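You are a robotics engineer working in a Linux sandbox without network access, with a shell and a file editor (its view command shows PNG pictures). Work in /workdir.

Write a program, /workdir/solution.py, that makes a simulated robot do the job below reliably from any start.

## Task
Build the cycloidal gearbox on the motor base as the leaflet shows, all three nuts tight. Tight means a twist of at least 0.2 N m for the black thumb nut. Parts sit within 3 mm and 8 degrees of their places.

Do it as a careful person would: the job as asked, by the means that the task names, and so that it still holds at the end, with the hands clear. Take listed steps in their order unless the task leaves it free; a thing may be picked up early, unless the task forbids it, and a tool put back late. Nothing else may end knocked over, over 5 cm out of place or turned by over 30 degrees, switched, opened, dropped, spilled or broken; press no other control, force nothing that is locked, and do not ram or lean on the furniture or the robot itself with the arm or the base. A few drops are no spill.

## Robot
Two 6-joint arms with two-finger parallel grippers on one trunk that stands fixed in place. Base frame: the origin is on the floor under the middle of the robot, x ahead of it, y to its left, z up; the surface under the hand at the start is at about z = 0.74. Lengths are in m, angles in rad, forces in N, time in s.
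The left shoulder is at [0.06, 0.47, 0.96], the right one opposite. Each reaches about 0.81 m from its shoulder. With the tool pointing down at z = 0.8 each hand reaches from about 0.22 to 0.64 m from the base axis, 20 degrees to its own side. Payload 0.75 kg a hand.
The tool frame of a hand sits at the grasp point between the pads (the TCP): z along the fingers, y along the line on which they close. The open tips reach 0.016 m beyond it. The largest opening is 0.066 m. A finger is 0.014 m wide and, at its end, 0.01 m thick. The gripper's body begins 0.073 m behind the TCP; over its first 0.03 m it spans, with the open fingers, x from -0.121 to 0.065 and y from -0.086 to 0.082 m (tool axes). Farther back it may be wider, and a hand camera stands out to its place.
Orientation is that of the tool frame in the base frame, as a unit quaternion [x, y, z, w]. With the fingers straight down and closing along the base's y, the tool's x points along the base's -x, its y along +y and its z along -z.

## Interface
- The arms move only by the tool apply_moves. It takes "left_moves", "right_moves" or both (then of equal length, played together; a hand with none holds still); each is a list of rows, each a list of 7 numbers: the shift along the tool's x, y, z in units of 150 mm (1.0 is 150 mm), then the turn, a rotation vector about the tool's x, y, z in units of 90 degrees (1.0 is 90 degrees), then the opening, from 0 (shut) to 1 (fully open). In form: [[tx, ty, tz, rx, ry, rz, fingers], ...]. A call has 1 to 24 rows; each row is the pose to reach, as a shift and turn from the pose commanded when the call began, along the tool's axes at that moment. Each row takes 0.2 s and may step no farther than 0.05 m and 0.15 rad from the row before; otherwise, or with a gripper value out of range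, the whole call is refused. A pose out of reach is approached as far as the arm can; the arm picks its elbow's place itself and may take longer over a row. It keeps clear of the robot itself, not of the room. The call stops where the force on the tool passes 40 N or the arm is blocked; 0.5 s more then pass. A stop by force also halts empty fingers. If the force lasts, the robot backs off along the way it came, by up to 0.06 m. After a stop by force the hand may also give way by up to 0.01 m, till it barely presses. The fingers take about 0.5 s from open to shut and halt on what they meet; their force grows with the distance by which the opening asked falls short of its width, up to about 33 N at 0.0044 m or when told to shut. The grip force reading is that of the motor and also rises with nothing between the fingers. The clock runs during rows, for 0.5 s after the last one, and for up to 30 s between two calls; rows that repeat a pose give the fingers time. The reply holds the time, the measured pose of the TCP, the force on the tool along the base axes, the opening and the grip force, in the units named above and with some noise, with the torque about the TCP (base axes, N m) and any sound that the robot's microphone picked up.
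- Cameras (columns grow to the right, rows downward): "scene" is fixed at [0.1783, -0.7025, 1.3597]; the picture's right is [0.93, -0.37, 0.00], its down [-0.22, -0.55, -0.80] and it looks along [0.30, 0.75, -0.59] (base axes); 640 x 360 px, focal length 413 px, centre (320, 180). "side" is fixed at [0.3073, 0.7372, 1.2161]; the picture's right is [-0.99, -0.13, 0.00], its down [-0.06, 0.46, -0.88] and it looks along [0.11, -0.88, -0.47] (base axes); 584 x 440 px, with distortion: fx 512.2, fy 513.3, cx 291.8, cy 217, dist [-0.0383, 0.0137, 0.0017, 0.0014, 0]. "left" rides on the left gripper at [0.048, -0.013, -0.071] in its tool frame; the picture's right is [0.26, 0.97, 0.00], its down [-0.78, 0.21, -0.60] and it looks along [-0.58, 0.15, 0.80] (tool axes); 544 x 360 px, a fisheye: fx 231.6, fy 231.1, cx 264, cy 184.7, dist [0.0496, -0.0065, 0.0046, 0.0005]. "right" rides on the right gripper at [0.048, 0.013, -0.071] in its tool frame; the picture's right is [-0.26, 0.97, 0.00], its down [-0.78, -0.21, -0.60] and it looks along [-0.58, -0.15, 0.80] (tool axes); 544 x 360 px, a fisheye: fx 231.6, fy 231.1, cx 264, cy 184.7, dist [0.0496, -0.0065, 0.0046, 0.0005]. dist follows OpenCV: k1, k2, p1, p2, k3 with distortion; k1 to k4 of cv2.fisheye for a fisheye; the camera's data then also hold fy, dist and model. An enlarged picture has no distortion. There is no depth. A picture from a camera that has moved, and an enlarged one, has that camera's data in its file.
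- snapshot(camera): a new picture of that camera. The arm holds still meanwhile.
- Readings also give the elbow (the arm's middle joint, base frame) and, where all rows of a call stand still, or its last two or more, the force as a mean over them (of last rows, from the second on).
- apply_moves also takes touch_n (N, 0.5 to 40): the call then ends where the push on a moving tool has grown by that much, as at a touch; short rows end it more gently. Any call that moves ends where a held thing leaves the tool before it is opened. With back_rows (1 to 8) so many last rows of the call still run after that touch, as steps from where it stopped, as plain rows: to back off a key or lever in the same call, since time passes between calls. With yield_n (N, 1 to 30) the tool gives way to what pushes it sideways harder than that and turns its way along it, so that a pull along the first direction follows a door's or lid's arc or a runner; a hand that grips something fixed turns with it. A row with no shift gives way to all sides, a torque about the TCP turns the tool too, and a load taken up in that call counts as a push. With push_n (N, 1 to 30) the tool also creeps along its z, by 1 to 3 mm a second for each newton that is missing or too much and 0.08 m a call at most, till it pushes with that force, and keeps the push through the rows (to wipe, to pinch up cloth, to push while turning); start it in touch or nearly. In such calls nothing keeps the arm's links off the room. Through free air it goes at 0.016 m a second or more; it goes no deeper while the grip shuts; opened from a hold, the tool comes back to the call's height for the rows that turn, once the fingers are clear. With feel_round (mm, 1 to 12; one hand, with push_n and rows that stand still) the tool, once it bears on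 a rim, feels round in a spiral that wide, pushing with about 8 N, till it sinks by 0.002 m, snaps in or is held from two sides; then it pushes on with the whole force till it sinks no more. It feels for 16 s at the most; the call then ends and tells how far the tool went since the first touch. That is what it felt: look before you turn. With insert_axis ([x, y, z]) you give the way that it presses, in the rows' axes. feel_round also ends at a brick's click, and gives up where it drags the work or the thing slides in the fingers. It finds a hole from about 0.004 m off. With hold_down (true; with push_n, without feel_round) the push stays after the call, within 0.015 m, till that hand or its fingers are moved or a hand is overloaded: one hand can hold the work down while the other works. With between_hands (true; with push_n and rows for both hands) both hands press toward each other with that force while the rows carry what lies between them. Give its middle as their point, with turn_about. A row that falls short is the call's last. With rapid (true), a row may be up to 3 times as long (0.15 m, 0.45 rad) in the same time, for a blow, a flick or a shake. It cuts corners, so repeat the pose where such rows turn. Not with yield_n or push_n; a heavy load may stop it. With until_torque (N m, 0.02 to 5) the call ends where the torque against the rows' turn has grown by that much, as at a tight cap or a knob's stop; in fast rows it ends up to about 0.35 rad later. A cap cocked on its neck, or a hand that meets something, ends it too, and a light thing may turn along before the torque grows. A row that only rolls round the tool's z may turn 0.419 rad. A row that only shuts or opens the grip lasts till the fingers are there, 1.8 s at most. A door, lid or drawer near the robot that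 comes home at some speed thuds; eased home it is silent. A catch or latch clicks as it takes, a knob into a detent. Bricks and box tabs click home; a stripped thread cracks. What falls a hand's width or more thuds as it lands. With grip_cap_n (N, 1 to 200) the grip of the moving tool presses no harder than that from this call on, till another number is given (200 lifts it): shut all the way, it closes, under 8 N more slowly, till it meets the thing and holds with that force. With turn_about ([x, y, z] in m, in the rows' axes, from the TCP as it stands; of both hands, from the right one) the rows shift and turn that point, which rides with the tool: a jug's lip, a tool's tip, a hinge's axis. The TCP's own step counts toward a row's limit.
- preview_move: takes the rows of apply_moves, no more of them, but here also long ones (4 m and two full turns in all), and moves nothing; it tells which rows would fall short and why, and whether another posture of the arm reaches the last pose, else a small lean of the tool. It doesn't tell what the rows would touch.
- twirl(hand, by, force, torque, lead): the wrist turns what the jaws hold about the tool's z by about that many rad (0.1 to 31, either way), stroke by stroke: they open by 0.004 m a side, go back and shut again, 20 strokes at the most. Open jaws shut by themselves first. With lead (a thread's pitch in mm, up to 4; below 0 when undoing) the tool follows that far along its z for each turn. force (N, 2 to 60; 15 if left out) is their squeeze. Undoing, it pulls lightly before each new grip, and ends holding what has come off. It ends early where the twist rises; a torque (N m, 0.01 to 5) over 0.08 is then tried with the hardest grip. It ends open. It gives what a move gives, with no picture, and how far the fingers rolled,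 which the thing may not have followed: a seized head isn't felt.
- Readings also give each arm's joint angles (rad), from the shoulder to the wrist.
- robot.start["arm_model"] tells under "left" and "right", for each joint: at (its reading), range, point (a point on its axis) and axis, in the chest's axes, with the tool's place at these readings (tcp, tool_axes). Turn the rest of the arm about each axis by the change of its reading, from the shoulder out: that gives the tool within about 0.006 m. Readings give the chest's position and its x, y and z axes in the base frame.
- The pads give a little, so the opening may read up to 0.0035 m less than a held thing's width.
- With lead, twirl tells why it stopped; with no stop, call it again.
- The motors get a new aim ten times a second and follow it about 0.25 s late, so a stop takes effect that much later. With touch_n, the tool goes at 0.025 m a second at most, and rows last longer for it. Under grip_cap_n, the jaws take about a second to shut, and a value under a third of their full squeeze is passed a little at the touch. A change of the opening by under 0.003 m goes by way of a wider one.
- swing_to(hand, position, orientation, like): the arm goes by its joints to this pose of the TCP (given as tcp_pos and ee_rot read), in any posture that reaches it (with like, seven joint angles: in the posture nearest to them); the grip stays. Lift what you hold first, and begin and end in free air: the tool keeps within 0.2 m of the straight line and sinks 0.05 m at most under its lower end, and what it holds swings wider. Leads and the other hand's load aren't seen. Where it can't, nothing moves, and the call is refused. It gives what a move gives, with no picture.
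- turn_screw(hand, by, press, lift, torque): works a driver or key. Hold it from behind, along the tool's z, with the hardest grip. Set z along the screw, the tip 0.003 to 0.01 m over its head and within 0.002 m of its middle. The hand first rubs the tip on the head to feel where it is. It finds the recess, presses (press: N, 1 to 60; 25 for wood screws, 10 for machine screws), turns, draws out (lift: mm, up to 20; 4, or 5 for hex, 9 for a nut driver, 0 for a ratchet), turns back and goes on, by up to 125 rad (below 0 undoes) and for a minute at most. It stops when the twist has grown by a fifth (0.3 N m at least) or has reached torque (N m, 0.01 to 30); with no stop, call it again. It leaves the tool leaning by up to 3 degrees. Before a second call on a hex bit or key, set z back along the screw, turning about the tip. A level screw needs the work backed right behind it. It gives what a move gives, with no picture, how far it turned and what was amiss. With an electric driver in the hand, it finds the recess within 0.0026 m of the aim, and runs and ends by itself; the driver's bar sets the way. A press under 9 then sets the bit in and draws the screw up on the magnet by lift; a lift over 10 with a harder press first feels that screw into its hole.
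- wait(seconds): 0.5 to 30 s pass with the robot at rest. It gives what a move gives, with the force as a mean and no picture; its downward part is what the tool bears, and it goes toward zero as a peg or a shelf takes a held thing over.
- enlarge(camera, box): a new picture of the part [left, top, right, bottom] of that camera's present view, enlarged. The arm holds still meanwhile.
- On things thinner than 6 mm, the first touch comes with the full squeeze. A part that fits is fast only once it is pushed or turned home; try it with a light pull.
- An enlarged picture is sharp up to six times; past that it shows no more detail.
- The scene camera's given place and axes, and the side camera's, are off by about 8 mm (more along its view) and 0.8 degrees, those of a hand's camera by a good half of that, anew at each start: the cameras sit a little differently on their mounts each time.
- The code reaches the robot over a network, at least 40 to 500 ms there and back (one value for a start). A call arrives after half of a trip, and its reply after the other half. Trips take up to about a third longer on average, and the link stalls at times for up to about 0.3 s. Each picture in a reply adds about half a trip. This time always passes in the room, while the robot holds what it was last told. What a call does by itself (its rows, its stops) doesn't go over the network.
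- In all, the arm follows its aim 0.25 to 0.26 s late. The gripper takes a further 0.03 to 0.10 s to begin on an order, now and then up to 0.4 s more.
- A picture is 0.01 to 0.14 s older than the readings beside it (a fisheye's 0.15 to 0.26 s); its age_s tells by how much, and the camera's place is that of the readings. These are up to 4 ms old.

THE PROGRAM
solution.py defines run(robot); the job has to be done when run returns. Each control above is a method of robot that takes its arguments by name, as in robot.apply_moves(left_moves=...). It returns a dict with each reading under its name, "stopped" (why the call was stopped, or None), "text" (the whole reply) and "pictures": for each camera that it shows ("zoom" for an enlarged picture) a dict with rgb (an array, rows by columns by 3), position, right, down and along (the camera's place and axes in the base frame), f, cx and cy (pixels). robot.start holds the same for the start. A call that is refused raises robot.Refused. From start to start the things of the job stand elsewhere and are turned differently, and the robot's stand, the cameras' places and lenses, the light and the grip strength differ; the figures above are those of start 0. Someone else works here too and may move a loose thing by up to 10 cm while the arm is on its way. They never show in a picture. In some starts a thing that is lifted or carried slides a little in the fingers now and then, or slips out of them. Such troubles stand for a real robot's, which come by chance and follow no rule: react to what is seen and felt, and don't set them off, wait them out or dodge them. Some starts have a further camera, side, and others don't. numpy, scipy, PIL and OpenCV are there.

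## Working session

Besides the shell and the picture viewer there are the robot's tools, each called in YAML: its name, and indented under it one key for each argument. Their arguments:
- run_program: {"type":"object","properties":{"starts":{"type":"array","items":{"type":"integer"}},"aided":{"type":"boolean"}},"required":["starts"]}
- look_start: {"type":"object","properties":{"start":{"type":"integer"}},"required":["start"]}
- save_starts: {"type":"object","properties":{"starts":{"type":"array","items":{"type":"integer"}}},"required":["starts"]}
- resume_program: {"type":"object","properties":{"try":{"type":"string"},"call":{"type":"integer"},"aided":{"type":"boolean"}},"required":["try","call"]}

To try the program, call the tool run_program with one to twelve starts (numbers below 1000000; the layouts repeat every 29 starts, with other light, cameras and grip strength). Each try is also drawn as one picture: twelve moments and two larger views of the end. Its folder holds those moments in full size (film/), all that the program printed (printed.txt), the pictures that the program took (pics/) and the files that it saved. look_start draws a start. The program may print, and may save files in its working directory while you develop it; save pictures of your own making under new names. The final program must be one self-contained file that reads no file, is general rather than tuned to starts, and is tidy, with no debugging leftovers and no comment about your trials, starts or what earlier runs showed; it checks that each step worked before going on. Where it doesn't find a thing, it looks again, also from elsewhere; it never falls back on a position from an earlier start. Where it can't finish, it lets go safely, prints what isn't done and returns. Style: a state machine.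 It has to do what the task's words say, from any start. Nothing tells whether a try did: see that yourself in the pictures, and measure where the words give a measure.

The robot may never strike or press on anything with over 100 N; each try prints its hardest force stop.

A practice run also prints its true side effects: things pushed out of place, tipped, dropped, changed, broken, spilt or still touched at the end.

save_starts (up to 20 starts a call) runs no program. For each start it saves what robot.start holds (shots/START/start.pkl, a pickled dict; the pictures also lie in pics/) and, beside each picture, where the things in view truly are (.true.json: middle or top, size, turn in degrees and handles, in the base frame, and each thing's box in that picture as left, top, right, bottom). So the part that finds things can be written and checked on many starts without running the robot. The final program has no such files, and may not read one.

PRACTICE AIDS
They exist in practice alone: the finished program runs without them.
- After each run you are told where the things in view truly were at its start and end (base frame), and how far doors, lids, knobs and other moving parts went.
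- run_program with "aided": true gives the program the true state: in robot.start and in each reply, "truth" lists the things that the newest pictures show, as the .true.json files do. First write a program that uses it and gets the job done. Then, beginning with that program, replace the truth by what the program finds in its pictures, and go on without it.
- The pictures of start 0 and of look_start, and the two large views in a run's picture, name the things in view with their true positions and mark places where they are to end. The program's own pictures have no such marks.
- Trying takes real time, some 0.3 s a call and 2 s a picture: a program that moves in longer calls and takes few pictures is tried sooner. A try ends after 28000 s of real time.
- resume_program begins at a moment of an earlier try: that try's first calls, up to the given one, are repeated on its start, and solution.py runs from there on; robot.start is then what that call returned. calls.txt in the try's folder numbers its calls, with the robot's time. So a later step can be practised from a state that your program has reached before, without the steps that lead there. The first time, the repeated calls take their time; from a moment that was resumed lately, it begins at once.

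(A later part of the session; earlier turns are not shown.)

run_program:
  starts: [24,25,26,27]

```text
start 24: the program ran to its end; ended at 1899 s after 944 calls; force stops 0; side effects: none; picture: runs/046_start24/film.png
truly, at the start (base frame, m): brass cam middle [0.326, -0.211, 0.751], turned -44.0 degrees; steel roller middle [0.56, 0.141, 0.758], turned 125.0 degrees; steel roller middle [0.488, 0.145, 0.758], turned 94.0 degrees; steel roller middle [0.329, 0.047, 0.758], turned -19.0 degrees; steel roller middle [0.608, 0.048, 0.758], turned -53.0 degrees; steel roller middle [0.623, 0.134, 0.758], turned 73.0 degrees; steel roller middle [0.647, 0.191, 0.758], turned -68.0 degrees; steel roller middle [0.546, 0.072, 0.758], turned -119.0 degrees; green lobed disc middle [0.531, 0.264, 0.751], turned 155.0 degrees; purple output flange middle [0.439, 0.245, 0.768], turned 84.0 degrees; clear cover middle [0.451, -0.219, 0.75], turned 147.0 degrees; black thumb nut middle [0.606, -0.045, 0.748], turned -69.0 degrees; black thumb nut middle [0.32, 0.093, 0.748], turned 122.0 degrees; black thumb nut middle [0.248, -0.204, 0.748], turned 140.0 degrees; motor base middle [0.455, 0.03, 0.795], turned -90.0 degrees; roller holder middle [0.34, 0.22, 0.749], turned -90.0 degrees
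truly, at the end (base frame, m): brass cam middle [0.462, 0.032, 0.815], turned -84.0 degrees; steel roller middle [0.438, 0.012, 0.812], turned 84.0 degrees; steel roller middle [0.446, 0.063, 0.812], turned 76.0 degrees; steel roller middle [0.43, 0.039, 0.812], turned -8.0 degrees; steel roller middle [0.475, 0.064, 0.812], turned -88.0 degrees; steel roller middle [0.494, 0.043, 0.812], turned 41.0 degrees; steel roller middle [0.489, 0.015, 0.812], turned -75.0 degrees; steel roller middle [0.464, 0.001, 0.812], turned -119.0 degrees; green lobed disc middle [0.462, 0.032, 0.815], turned 94.0 degrees; purple output flange middle [0.462, 0.034, 0.834], turned 94.0 degrees; clear cover middle [0.456, 0.023, 0.842], turned 153.0 degrees; black thumb nut middle [0.52, 0.038, 0.846], turned -104.0 degrees; black thumb nut middle [0.43, 0.082, 0.846], turned 81.0 degrees; black thumb nut middle [0.436, -0.018, 0.846], turned -1.0 degrees; brass collet middle [0.335, -0.44, 0.766], turned -90.0 degrees; blue lock pin middle [0.33, 0.508, 0.755], turned -90.0 degrees
301 Setback: the cover is not where it was seen
500 A nut is tight, at a twist of 0.39 N m.
635 A nut is tight, at a twist of 0.37 N m.
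942 A nut is tight, at a twist of 0.35 N m.
944 The gearbox is built and its three nuts are tight.
944 calls 944 real 3356 s

start 25: the program ran to its end; ended at 1748 s after 842 calls; force stops 0; side effects: none; picture: runs/046_start25/film.png
truly, at the start (base frame, m): brass cam middle [0.354, -0.226, 0.751], turned -58.0 degrees; steel roller middle [0.548, 0.063, 0.758], turned 22.0 degrees; steel roller middle [0.305, -0.054, 0.758], turned 70.0 degrees; steel roller middle [0.347, 0.321, 0.758], turned 155.0 degrees; steel roller middle [0.425, 0.309, 0.758], turned -52.0 degrees; steel roller middle [0.562, -0.006, 0.758], turned -110.0 degrees; steel roller middle [0.348, 0.054, 0.758], turned -129.0 degrees; steel roller middle [0.375, -0.188, 0.758], turned 29.0 degrees; green lobed disc middle [0.465, 0.212, 0.751], turned 95.0 degrees; purple output flange middle [0.562, -0.084, 0.768], turned -90.0 degrees; clear cover middle [0.531, -0.198, 0.75], turned -172.0 degrees; black thumb nut middle [0.608, 0.126, 0.748], turned 79.0 degrees; black thumb nut middle [0.321, -0.18, 0.748], turned -51.0 degrees; black thumb nut middle [0.328, -0.009, 0.748], turned 66.0 degrees; roller holder middle [0.34, 0.17, 0.749], turned -90.0 degrees; motor base middle [0.455, -0.02, 0.795], turned -90.0 degrees
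truly, at the end (base frame, m): brass cam middle [0.467, -0.033, 0.815], turned -100.0 degrees; steel roller middle [0.488, -0.005, 0.812], turned -2.0 degrees; steel roller middle [0.438, -0.045, 0.812], turned 37.0 degrees; steel roller middle [0.46, 0.001, 0.812], turned 89.0 degrees; steel roller middle [0.438, -0.016, 0.812], turned 111.0 degrees; steel roller middle [0.5, -0.031, 0.812], turned -72.0 degrees; steel roller middle [0.488, -0.057, 0.812], turned -139.0 degrees; steel roller middle [0.46, -0.063, 0.812], turned 34.0 degrees; green lobed disc middle [0.467, -0.033, 0.815], turned -44.0 degrees; purple output flange middle [0.468, -0.031, 0.834], turned -102.0 degrees; clear cover middle [0.459, -0.041, 0.842], turned 137.0 degrees; black thumb nut middle [0.524, -0.044, 0.846], turned -7.0 degrees; black thumb nut middle [0.427, -0.073, 0.846], turned -83.0 degrees; black thumb nut middle [0.45, 0.025, 0.846], turned 20.0 degrees; blue lock pin middle [0.33, 0.458, 0.755], turned -90.0 degrees; brass collet middle [0.335, -0.49, 0.766], turned -90.0 degrees
493 A nut is tight, at a twist of 0.36 N m.
633 A nut is tight, at a twist of 0.33 N m.
840 A nut is tight, at a twist of 0.38 N m.
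842 The gearbox is built and its three nuts are tight.
842 calls 842 real 2962 s

start 26: the program ran to its end; ended at 1628 s after 807 calls; force stops 0; side effects: none; picture: runs/046_start26/film.png
truly, at the start (base frame, m): brass cam middle [0.423, 0.037, 0.751], turned -134.0 degrees; steel roller middle [0.305, -0.022, 0.758], turned 97.0 degrees; steel roller middle [0.412, 0.209, 0.758], turned 39.0 degrees; steel roller middle [0.43, 0.26, 0.758], turned 74.0 degrees; steel roller middle [0.319, -0.114, 0.758], turned -25.0 degrees; steel roller middle [0.339, 0.006, 0.758], turned 130.0 degrees; steel roller middle [0.433, 0.074, 0.758], turned -124.0 degrees; steel roller middle [0.362, -0.039, 0.758], turned 121.0 degrees; green lobed disc middle [0.512, 0.171, 0.751], turned 93.0 degrees; purple output flange middle [0.592, -0.179, 0.768], turned 46.0 degrees; clear cover middle [0.602, -0.323, 0.75], turned 38.0 degrees; black thumb nut middle [0.503, 0.064, 0.748], turned 108.0 degrees; black thumb nut middle [0.29, -0.301, 0.748], turned -87.0 degrees; black thumb nut middle [0.325, -0.253, 0.748], turned -153.0 degrees; roller holder middle [0.34, 0.12, 0.749], turned -90.0 degrees; motor base middle [0.455, -0.07, 0.795], turned -90.0 degrees
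truly, at the end (base frame, m): brass cam middle [0.458, -0.074, 0.815], turned -95.0 degrees; steel roller middle [0.457, -0.105, 0.812], turned 115.0 degrees; steel roller middle [0.473, -0.043, 0.812], turned -73.0 degrees; steel roller middle [0.49, -0.066, 0.812], turned -67.0 degrees; steel roller middle [0.426, -0.064, 0.812], turned -69.0 degrees; steel roller middle [0.432, -0.092, 0.812], turned 157.0 degrees; steel roller middle [0.445, -0.042, 0.812], turned -126.0 degrees; steel roller middle [0.483, -0.094, 0.812], turned 179.0 degrees; green lobed disc middle [0.458, -0.074, 0.815], turned 88.0 degrees; purple output flange middle [0.458, -0.072, 0.834], turned 28.0 degrees; clear cover middle [0.452, -0.06, 0.842], turned 28.0 degrees; black thumb nut middle [0.431, -0.021, 0.846], turned 29.0 degrees; black thumb nut middle [0.427, -0.122, 0.846], turned -132.0 degrees; black thumb nut middle [0.516, -0.074, 0.846], turned -98.0 degrees; blue lock pin middle [0.33, 0.408, 0.755], turned -90.0 degrees; blue lock pin middle [0.33, 0.452, 0.755], turned -90.0 degrees
222 Setback: the roller is not where it was seen
489 A nut is tight, at a twist of 0.41 N m.
612 A nut is tight, at a twist of 0.42 N m.
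805 A nut is tight, at a twist of 0.44 N m.
807 The gearbox is built and its three nuts are tight.
807 calls 807 real 2891 s

start 27: the program ran to its end; ended at 1803 s after 975 calls; force stops 0; side effects: none; picture: runs/046_start27/film.png
truly, at the start (base frame, m): brass cam middle [0.47, 0.133, 0.751], turned -145.0 degrees; steel roller middle [0.593, 0.077, 0.758], turned -5.0 degrees; steel roller middle [0.463, 0.325, 0.758], turned 26.0 degrees; steel roller middle [0.346, 0.118, 0.758], turned 128.0 degrees; steel roller middle [0.568, 0.24, 0.758], turned 55.0 degrees; steel roller middle [0.422, 0.125, 0.758], turned -164.0 degrees; steel roller middle [0.513, 0.126, 0.758], turned 178.0 degrees; steel roller middle [0.512, 0.17, 0.758], turned 83.0 degrees; green lobed disc middle [0.507, 0.264, 0.751], turned 172.0 degrees; purple output flange middle [0.589, -0.018, 0.768], turned 55.0 degrees; clear cover middle [0.499, -0.134, 0.75], turned 9.0 degrees; black thumb nut middle [0.597, -0.176, 0.748], turned 100.0 degrees; black thumb nut middle [0.325, -0.011, 0.748], turned 178.0 degrees; black thumb nut middle [0.313, 0.07, 0.748], turned -124.0 degrees; motor base middle [0.455, 0.03, 0.795], turned -90.0 degrees; roller holder middle [0.34, 0.22, 0.749], turned -90.0 degrees
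truly, at the end (base frame, m): brass cam middle [0.459, 0.032, 0.815], turned -86.0 degrees; steel roller middle [0.486, 0.016, 0.812], turned -7.0 degrees; steel roller middle [0.443, 0.063, 0.812], turned 39.0 degrees; steel roller middle [0.434, 0.012, 0.812], turned 123.0 degrees; steel roller middle [0.427, 0.04, 0.812], turned 37.0 degrees; steel roller middle [0.49, 0.043, 0.812], turned -125.0 degrees; steel roller middle [0.461, 0.001, 0.812], turned -179.0 degrees; steel roller middle [0.471, 0.064, 0.812], turned 83.0 degrees; green lobed disc middle [0.459, 0.032, 0.815], turned 154.0 degrees; purple output flange middle [0.459, 0.035, 0.834], turned 94.0 degrees; clear cover middle [0.452, 0.046, 0.842], turned 33.0 degrees; black thumb nut middle [0.433, -0.018, 0.846], turned 90.0 degrees; black thumb nut middle [0.517, 0.038, 0.846], turned -169.0 degrees; black thumb nut middle [0.427, 0.083, 0.846], turned -151.0 degrees; brass collet middle [0.335, -0.44, 0.766], turned -90.0 degrees; blue lock pin middle [0.33, 0.508, 0.755], turned -90.0 degrees
481 A nut is tight, at a twist of 0.31 N m.
654 A nut is tight, at a twist of 0.37 N m.
973 A nut is tight, at a twist of 0.36 N m.
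975 The gearbox is built and its three nuts are tight.
975 calls 975 real 3299 s
```

View /workdir/runs/046_start25/film.png

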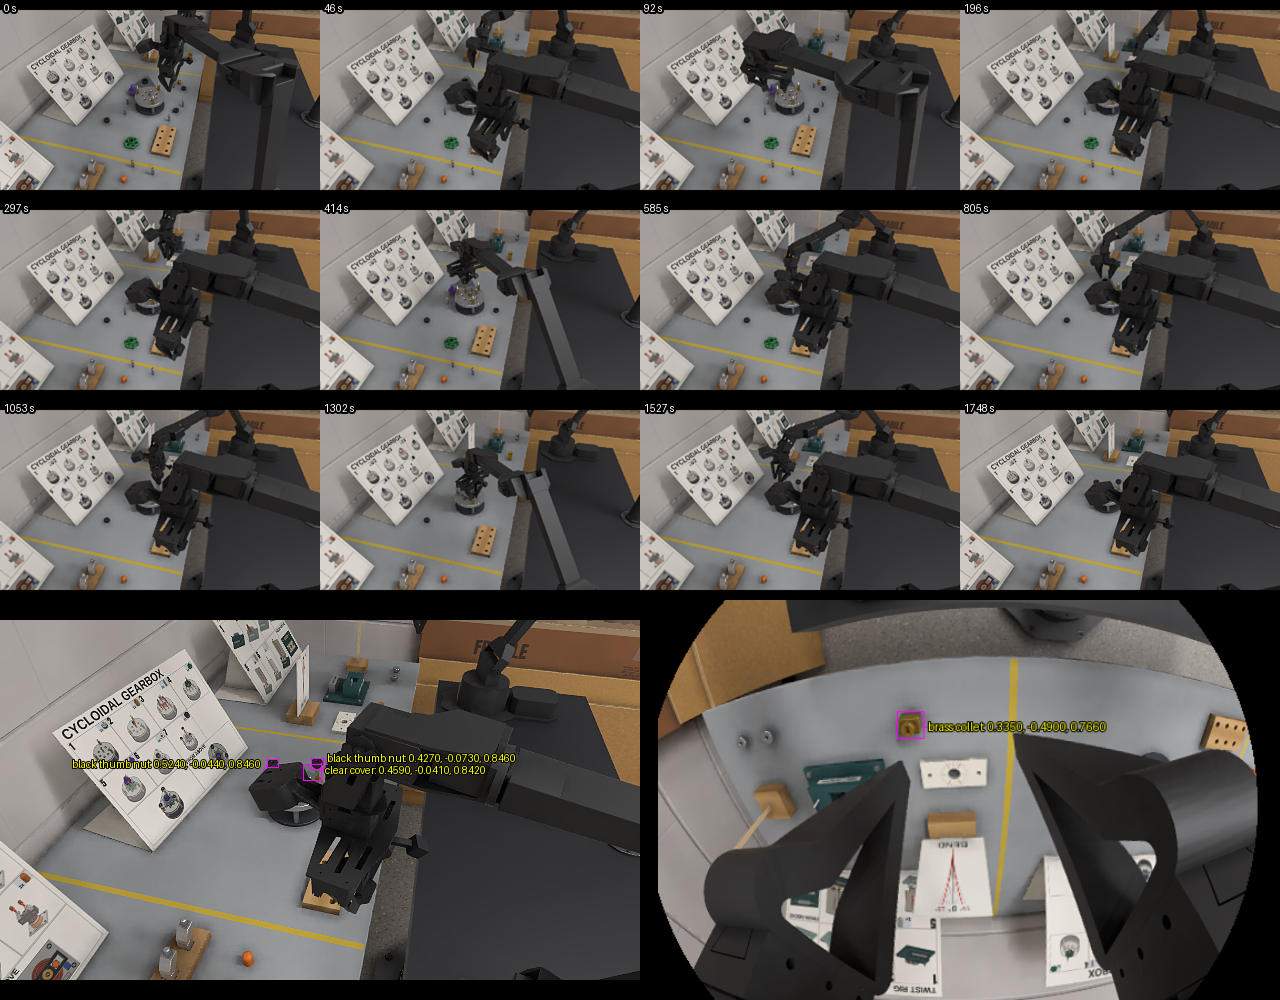

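```bash
cd /workdir && cat src/a_core.py src/d_arm.py
```

```text
import copy
import itertools

import cv2
import numpy as np
from scipy.optimize import least_squares, linear_sum_assignment, minimize
from scipy.spatial import ConvexHull
from scipy.spatial.transform import Rotation

MM = 0.001
UP = np.array([0.0, 0.0, 1.0])
TABLE = 0.74


# ---------------------------------------------------------------- rigid motions

def turn(vector):
    return cv2.Rodrigues(np.asarray(vector, float))[0]


def turn_of(matrix):
    return Rotation.from_matrix(matrix).as_rotvec()


def rot_y(angle):
    c, s = np.cos(angle), np.sin(angle)
    return np.array([[c, 0, s], [0, 1, 0], [-s, 0, c]])


def rot_z(angle):
    c, s = np.cos(angle), np.sin(angle)
    return np.array([[c, -s, 0], [s, c, 0], [0, 0, 1]])


def polar(radius, angle):
    return np.stack([radius * np.cos(angle), radius * np.sin(angle)], -1)


def wrap(angle, period=2 * np.pi):
    return (angle + period / 2) % period - period / 2


def length(vectors):
    return np.linalg.norm(vectors, axis=-1)


class Pose:
    """A place p and axes R. a @ b chains two poses, a(points) maps points."""

    def __init__(self, p=(0, 0, 0), R=np.eye(3)):
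        self.p, self.R = np.array(p, float), R

    def __matmul__(self, other):
        return Pose(self(other.p), self.R @ other.R)

    def __call__(self, points):
        return np.asarray(points) @ self.R.T + self.p

    def inverse(self):
        return Pose(-self.p @ self.R, self.R.T)

    def shifted(self, shift):
        return Pose(self.p + shift, self.R)

    def nudged(self, step):
        """Shifted by step[:3] and turned about its own origin by step[3:], in the outer axes."""
        return Pose(self.p + step[:3], turn(step[3:]) @ self.R)

    def minus(self, other):
        return np.r_[self.p - other.p, turn_of(self.R @ other.R.T)]

    @property
    def yaw(self):
        return np.arctan2(self.R[1, 0] - self.R[0, 1], self.R[0, 0] + self.R[1, 1])

    @property
    def lean(self):
        return np.arccos(np.clip(self.R[2, 2], -1, 1))

    @property
    def bearing(self):
        """The heading toward which its z leans."""
        return np.arctan2(self.R[1, 2], self.R[0, 2])


# ---------------------------------------------------------------- kinematics

SIDES = {"left": 1, "right": -1}
UPPER_ARM, FOREARM, HAND = np.array([0.05955, 0, 0.3]), 0.3, 0.1998
ELBOW_BEND = np.arctan2(UPPER_ARM[0], UPPER_ARM[2])
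POINTING_DOWN = np.diag([-1.0, 1.0, -1.0])


def chain(shoulder, q):
    """Tool pose, a point on each joint's axis, and the axes."""
    waist = rot_z(q[0])
    upper = waist @ rot_y(q[1])
    fore = upper @ rot_y(q[2])
    rolled = fore @ rot_z(q[3])
    hand = rolled @ rot_y(q[4]) @ rot_z(q[5])
    elbow = shoulder + upper @ UPPER_ARM
    wrist = elbow + fore[:, 2] * FOREARM
    points = np.array([shoulder, shoulder, elbow, wrist, wrist, wrist])
    axes = np.array([UP, upper[:, 1], upper[:, 1], fore[:, 2], rolled[:, 1], hand[:, 2]])
    return Pose(wrist + hand[:, 2] * HAND, hand), points, axes


def jacobian(shoulder, q):
    tool, points, axes = chain(shoulder, q)
    return np.vstack([np.cross(axes, tool.p - points).T, axes.T])


def solve_joints(shoulder, tool):
    """The elbow-up joint angles for a tool pose, or None where it is out of reach."""
    wrist = tool.p - tool.R[:, 2] * HAND - shoulder
    upper = length(UPPER_ARM)
    cosine = (wrist @ wrist - upper ** 2 - FOREARM ** 2) / (2 * upper * FOREARM)
    if abs(cosine) > 1:
        return None
    bend = np.arccos(cosine)
    waist = np.arctan2(wrist[1], wrist[0])
    lift = (np.arctan2(length(wrist[:2]), wrist[2]) - ELBOW_BEND
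            - np.arctan2(FOREARM * np.sin(bend), upper + FOREARM * cosine))
    elbow = bend + ELBOW_BEND
    m = (rot_z(waist) @ rot_y(lift + elbow)).T @ tool.R
    return np.array([waist, lift, elbow, np.arctan2(m[1, 2], m[0, 2]),
                     np.arccos(np.clip(m[2, 2], -1, 1)), np.arctan2(m[2, 1], -m[2, 0])])


def gravity_torques(q):
    """Rough torque of the links' weight at each joint."""
    tool, points, axes = chain(np.zeros(3), q)
    links = ((8, points[2] / 2, 2), (9, (points[2] + points[3]) / 2, 3), (9, points[3] + 0.09 * tool.R[:, 2], 6))
    torques = np.zeros(6)
    for weight, centre, joints in links:
        arm = centre - points[:joints]
        torques[:joints] += weight * (arm[:, 0] * axes[:joints, 1] - arm[:, 1] * axes[:joints, 0])
    return torques


def leaning(heading, tilt, spin=0.0):
    """Tool axes with the fingers tilted from straight down toward a heading."""
    return rot_z(heading) @ rot_y(-tilt) @ POINTING_DOWN @ rot_z(spin)


def camera_mount(side):
    along = np.array([-0.5772, 0.1532 * side, 0.8021])
    along /= length(along)
    right = np.array([0.2558 * side, 0.9667, 0.0])
    right -= along * (along @ right)
    right /= length(right)
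    return Pose([0.0481, -0.01275 * side, -0.0709], np.array([right, np.cross(along, right), along]).T)



# ---------------------------------------------------------------- one arm

class Trouble(Exception):
    """A step did not go as it should."""


class Arm:
    """One arm: its readings, a model of their errors, and moves that allow for joint friction."""

    LOW = np.array([-3.0, -1.75, 0.32, -2.9, 0.1, -2.98])
    HIGH = np.array([3.0, 1.215, 2.9, 2.9, 2.15, 2.98])
    MARGIN = np.array([0.14, 0.025, 0.14, 0.14, 0.1, 0.14])
    # The root's shift and turn, joint offsets, sag under gravity, the camera's shift and turn.
    ERROR_SPREAD = np.r_[[0.003] * 3, 0.004, 0.004, 0.03, 0.02, 0.02, [0.05] * 3,
                         0.001, 0.002, 0.005, 0.005, [0.006] * 3, [0.008] * 3]
    # How far the command leads a joint whose angle grows or shrinks, and the part that grows with its load.
    LEAD = np.array([[2, -1, 0, 3, 2, 3], [-2, -14, 0, -3, -5, -3]]) / 1000
    LEAD_BY_LOAD = np.array([[0, -0.5, 0, 0, 0, 0], [0, -3.5, -3.0, 0, 0, 0]]) / 1000
    CRUISE = 0.94
    # The front and the top of the trunk's deck, which the robot keeps its hands clear of.
    DECK = np.array([0.18, 0.833])

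    def __init__(self, robot, name):
        self.robot, self.name, self.side = robot, name, SIDES[name]
        self.signs = np.array([-self.side, 1, 1, -self.side, 1, -self.side])
        self.shoulder = np.add(robot.start["chest position"], robot.start["arm_model"][name]["point"][1])
        self.lens = robot.start["pictures"][name]
        self.errors = np.zeros(len(self.ERROR_SPREAD))
        self.sightings = []
        self.opening = 1.0
        self.parked = False
        self.read(robot.start)
        self.aim = self.q.copy()

    # Readings and their errors.

    def read(self, reply):
        """Takes the joint angles from a reply, refined by the more exact reading of the tool's pose."""
        q = np.array(reply[self.name + "_joint angles"])[[0, 1, 3, 4, 5, 6]] * self.signs
        tool = Pose(reply[self.name + "_tcp_pos"], Rotation.from_quat(reply[self.name + "_ee_rot"]).as_matrix())
        weights = np.repeat([6.0, 0.75], 3)
        slopes = jacobian(self.shoulder, q) * weights[:, None]
        gap = tool.minus(chain(self.shoulder, q)[0]) * weights
        self.q = q + np.linalg.solve(slopes.T @ slopes + np.eye(6), slopes.T @ gap)
        self.width = reply[self.name + "_width"]
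        self.torque = np.array(reply[self.name + "_ft_torque"])
        self.fell_short = "out of reach" in reply["text"]
        if reply.get("stopped"):
            raise Trouble(reply["stopped"])

    def grips(self, width):
        return abs(self.width + 0.001 - width) < 0.0035

    def twist(self):
        """The twist that resists a clockwise turn of what the hand grips, by the lesser of two readings."""
        axis = self.tool.R[:, 2]
        return min(self.torque[2], self.torque @ axis / axis[2])

    def offsets(self, q, errors):
        return np.r_[0, errors[6:11]] + np.r_[0, errors[11:15], 0] * gravity_torques(q)

    def root(self, errors):
        return Pose(self.shoulder).nudged(errors[:6])

    def tool_at(self, q, errors=None):
        errors = self.errors if errors is None else errors
        return self.root(errors) @ chain(np.zeros(3), q + self.offsets(q, errors))[0]

    def mount(self, errors=None):
        return camera_mount(self.side).nudged((self.errors if errors is None else errors)[15:])

    @property
    def tool(self):
        return self.tool_at(self.q)

    def joints_for(self, tool):
        """The readings at which the tool truly has this pose, or None where the arm cannot take it."""
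        q = solve_joints(np.zeros(3), self.root(self.errors).inverse() @ tool)
        if q is None:
            return None
        q = wrap(q - self.offsets(q, self.errors))
        return q if (q > self.LOW).all() and (q < self.HIGH).all() else None

    def strain(self, tool):
        """How awkward a pose is: steeply more near the deck, without end near a joint's limit or a stretched elbow."""
        q = self.joints_for(tool)
        if q is None or (q < self.LOW + self.MARGIN).any() or (q > self.HIGH - self.MARGIN).any():
            return np.inf
        excess = np.array([q[1] - 1.05, 0.95 - q[2], 0.7 - q[2], abs(q[3]), 0.6 - q[4], abs(q[5])])
        gaps = chain(self.shoulder, q)[0](SKIN)[:, ::2] - self.DECK
        gap = (length(np.maximum(gaps, 0)) + np.minimum(gaps.max(1), 0)).min()
        return np.maximum(excess, 0) ** 2 @ [30, 3, 40, 0.3, 4, 0.03] + np.exp(min((0.008 - gap) / 0.003, 9))

    def heading(self, point):
        return np.arctan2(*(point - self.shoulder)[1::-1])

    def within_reach(self, tool):
        """The joints for this pose, drawn toward the shoulder as far as need be."""
        inward = -np.r_[polar(1, self.heading(tool.p)), 0]
        for distance in np.arange(0, 0.4, 0.003):
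            q = self.joints_for(tool.shifted(inward * distance))
            if q is not None:
                return q
        raise Trouble("the %s arm cannot take a pose" % self.name)

    def note(self, view, fit, landmark):
        """Keeps a sighting of the base, or of the fingers, for the calibration."""
        axes = np.kron(np.eye(2), view.pose.R)
        floor = np.diag(np.repeat([2e-4, 1e-3], 3) ** 2)
        spread = np.linalg.inv(axes.T @ fit.information @ axes + np.eye(6)) + floor
        weights = np.linalg.cholesky(np.linalg.inv(spread)).T
        self.sightings.append((view.q, landmark, view.pose.inverse() @ fit.pose, weights))

    def sighted(self, landmark):
        return sum(sighting[1] == landmark for sighting in self.sightings)

    def misfits(self, errors, base):
        """How far each sighting is from what these errors imply, in its own spreads."""
        camera = self.mount(errors).inverse()
        rows = [errors / self.ERROR_SPREAD]
        for q, landmark, seen, weights in self.sightings:
            thing = self.tool_at(q, errors).inverse() @ base if landmark == "base" else Pose()
            rows.append(weights @ (camera @ thing).minus(seen))
        return np.concatenate(rows)

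    # Pictures.

    def photograph(self, *balls):
        """An enlargement that holds these (centre, radius) balls, or with none the camera's whole view."""
        reply = (self.robot.enlarge(camera=self.name, box=self.frame(balls)) if balls
                 else self.robot.snapshot(camera=self.name))
        picture, = reply["pictures"].values()
        view = View(picture, Pose())
        view.q, view.width = self.q, self.width
        view.turn = turn_of((chain(self.shoulder, self.q)[0] @ camera_mount(self.side)).R.T @ picture_pose(picture).R)
        return self.register(view)

    def register(self, view):
        """Gives a view the pose that the error model now implies, and masks the fingers in it."""
        tool = self.tool_at(view.q)
        view.pose = tool @ self.mount() @ Pose(R=turn(view.turn if length(view.turn) > 0.01 else np.zeros(3)))
        view.covered[:] = 0
        for hull in finger_hulls(view.width):
            view.cover(tool(hull))
        return view

    def between_fingers(self, view):
        """The view for what lies wholly between the fingers: only the one on the camera's side can hide that."""
        view = copy.copy(view)
        view.covered = np.zeros_like(view.covered)
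        view.cover(self.tool(finger_hull(view.width, -self.side)), 2)
        return view

    def frame(self, balls):
        lens = View(self.lens, self.tool @ self.mount())
        points = np.concatenate([centre + radius * np.r_[lens.pose.R.T, -lens.pose.R.T] for centre, radius in balls])
        pixels = np.clip(lens.project(points), 0, lens.size)
        low, high = pixels.min(0), pixels.max(0)
        half = min(max((high - low).max() / 2 + 3, 35), 150)
        middle = np.clip((low + high) / 2, half, lens.size - half)
        return [int(v) for v in np.r_[middle - half, middle + half]]

    def gaze(self, eye, target, lower=0.0):
        """The tool pose that has the camera at eye and the target just over the gap between the fingertips."""
        ray, gap = np.subtract(target, eye), UP * 0.03 - self.mount().p
        tilt = np.arctan2(length(ray[:2]), -ray[2]) - np.arctan2(-gap[0], gap[2]) + lower
        level = leaning(0, tilt) @ gap
        return self.eye_at(eye, leaning(np.arctan2(ray[1], ray[0]) - np.arctan2(level[1], max(level[0], 0.04)), tilt))

    def eye_at(self, eye, axes):
        return Pose(eye - axes @ self.mount().p, axes)

    # Commands.

    def play(self, steps, openings, **options):
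        """Sends poses, given from the commanded one, as the rows of one call."""
        rows = [[*(step[:3] / 0.15), *(step[3:] / (np.pi / 2)), opening] for step, opening in zip(steps, openings)]
        self.parked, self.opening = False, openings[-1]
        self.read(self.robot.apply_moves(**{self.name + "_moves": np.array(rows).tolist()}, **options))

    def send(self, aims):
        """Plays joint commands, with rows in between where a step would be too long."""
        aims = np.concatenate([self.divide(last, aim) for last, aim in zip([self.aim, *aims], aims)])
        for batch in np.array_split(aims, -(-len(aims) // 22)):
            start = chain(self.shoulder, self.aim)[0].inverse()
            steps = [(start @ chain(self.shoulder, aim)[0]).minus(Pose()) for aim in batch]
            self.play(steps, [self.opening] * len(steps))
            self.aim = batch[-1]
            if self.fell_short:
                raise Trouble("the %s arm falls short of a pose" % self.name)

    def divide(self, start, end):
        """The fewest even steps between two joint commands of which none is too long for a row."""
        for count in itertools.count(1):
            aims = np.linspace(start, end, count + 1)
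            tools = [chain(self.shoulder, aim)[0] for aim in aims]
            steps = np.array([after.minus(before) for before, after in zip(tools, tools[1:])])
            if length(steps[:, :3]).max() < 0.047 and length(steps[:, 3:]).max() < 0.143:
                return aims[1:]

    def swing(self, tool):
        """Goes through free air by the joints. This also makes the command known."""
        q = self.within_reach(tool)
        read = chain(self.shoulder, q)[0]
        self.read(self.robot.swing_to(hand=self.name, position=read.p.tolist(),
                                      orientation=Rotation.from_matrix(read.R).as_quat().tolist(),
                                      like=np.insert(q * self.signs, 2, 0.0).tolist()))
        self.aim = q

    def set_width(self, width, force=200):
        self.play([np.zeros(6)], [min(width / SPAN, 1.0)], grip_cap_n=force)

    def roll(self, angle):
        """Turns the last joint alone."""
        count = int(abs(angle) / 0.41) + 1
        self.play([np.r_[0, 0, 0, 0, 0, angle * (k + 1) / count] for k in range(count)], [self.opening] * count)
        self.aim = self.aim + np.eye(6)[5] * angle

    # Moves.

    def leads(self, q):
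        return self.LEAD + self.LEAD_BY_LOAD * gravity_torques(q)

    def steady(self):
        """Sets each command midway in its joint's friction, so that the arm does not creep."""
        self.send([self.q + self.leads(self.q).mean(0)])

    def sweep(self, poses):
        """Moves the command as from the first of these tool poses through the others."""
        path = np.array([self.within_reach(pose) for pose in poses])
        self.send(list(path[1:] - path[0] + self.aim))

    def follow(self, path):
        """Moves through joint readings, each command leading its joint by the friction."""
        path = np.array([self.q, *path])
        ways, anchor, aims = np.full(6, -1), self.q, []
        for k, q in enumerate(path):
            toward = path[max(k, 1)]
            moving = abs(toward - anchor) > 4e-4
            ways, anchor = np.where(moving, toward < anchor, ways), np.where(moving, toward, anchor)
            aims.append(q + np.where(ways < 0, self.aim - self.q, self.leads(q)[ways, range(6)]))
        self.send(aims + aims[-1:])

    def line(self, start, goal, speed):
        """Joint readings along the straight way between two tool poses, at so many m/s."""
        way = goal.minus(start)
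        count = int(max(length(way[:3]), length(way[3:]) * 0.15) / (0.2 * speed)) + 1
        return [self.within_reach(start.nudged(way * (k + 1) / count)) for k in range(count)]

    def go(self, *legs):
        """Moves straight through (pose, speed) legs and returns by how much the last pose was missed."""
        path, start = [], self.tool
        for goal, speed in legs:
            path, start = path + self.line(start, goal, speed), goal
        self.follow(path)
        return self.tool.minus(start)

    def descend(self, over, goal, speed):
        """Comes down on a pose by way of another one, at which the joints get time to arrive."""
        self.go(*[(over, speed)] * 3, (goal, 0.025))
        self.settle(goal)

    def settle(self, goal):
        """Corrects a small miss. Where friction leaves the tool short, the next try aims a little beyond."""
        miss, beyond = self.tool.p - goal.p, np.zeros(3)
        for tolerance in (0.0022, 0.0028, 0.0033, 0.0038):
            if length(miss) < tolerance:
                return
            self.go((goal.shifted(beyond), 0.015))
            before, miss = miss, self.tool.p - goal.p
            beyond = np.where(miss * before > 0, np.clip(beyond - miss, -0.003, 0.003), 0)
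        if length(miss) > 0.005 or miss[2] > 0.004:
            raise Trouble("the fingers of the %s hand do not get round the part" % self.name)

    def lift(self, height):
        self.go((self.tool.shifted(UP * height), 0.06))

    def travel(self, goal, height=CRUISE, slack=0.009):
        """Goes up to a height, across by the joints, and down to within some slack of a tool pose."""
        def raised(pose):
            return pose.shifted(UP * max(0.0, height - pose.p[2]))

        way = goal.minus(self.tool)
        if length(way[:2]) < 0.012 and length(way[3:]) < 0.2:
            height = max(goal.p[2], self.tool.p[2])
        brake = goal.shifted(UP * np.clip(height - goal.p[2], 0, 0.03))
        for _ in range(2):
            path = self.line(self.tool, raised(self.tool), 0.12)
            end = self.within_reach(raised(goal))
            count = int(max(abs(end - path[-1]) / [0.07, 0.07, 0.08, 0.12, 0.12, 0.13])) + 2
            path += [self.within_reach(raised(self.tool_at(q))) for q in np.linspace(path[-1], end, count)[1:]]
            self.follow(path + self.line(self.tool_at(end), brake, 0.1) + self.line(brake, goal, 0.04))
            miss = self.tool.minus(self.tool_at(self.within_reach(goal)))
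            if length(miss[:3] * [1, 1, 0.6]) < slack and length(miss[3:]) < 5.5 * slack:
                return
            self.withdraw()
        raise Trouble("the %s arm does not arrive" % self.name)

    def visit(self, goal, height=CRUISE):
        """Travels to a pose in free air, which need not be met closely."""
        self.travel(goal, height, 0.025)

    def withdraw(self):
        """Rises straight up without relying on the command, which is unknown after a stop, and resets it."""
        count = max(1, int((self.CRUISE + 0.02 - self.tool.p[2]) / 0.015))
        self.play([np.r_[UP @ self.tool.R * 0.015 * (k + 1), 0, 0, 0] for k in range(count)], [self.opening] * count)
        self.swing(self.tool.shifted(UP * 0.02))

    def rest_pose(self):
        return Pose([0.26, 0.42 * self.side, 1.06], leaning(-0.2 * self.side, 0))

    def park(self):
        if not self.parked:
            self.visit(self.rest_pose(), 1.0)
            self.parked = True


def calibrate(arms, base):
    """Fits the arms' error models and the base's pose to all sightings. Returns that pose."""
    def misfits(x):
        return np.concatenate([arm.misfits(errors, standing(x[:2], x[2]))
                               for arm, errors in zip(arms, np.split(x[3:], len(arms)))])

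    x = np.concatenate([base.p[:2], [base.yaw]] + [arm.errors for arm in arms])
    x = least_squares(misfits, x, x_scale=0.01, max_nfev=15).x
    for arm, errors in zip(arms, np.split(x[3:], len(arms))):
        arm.errors = errors
    return standing(x[:2], x[2])
```

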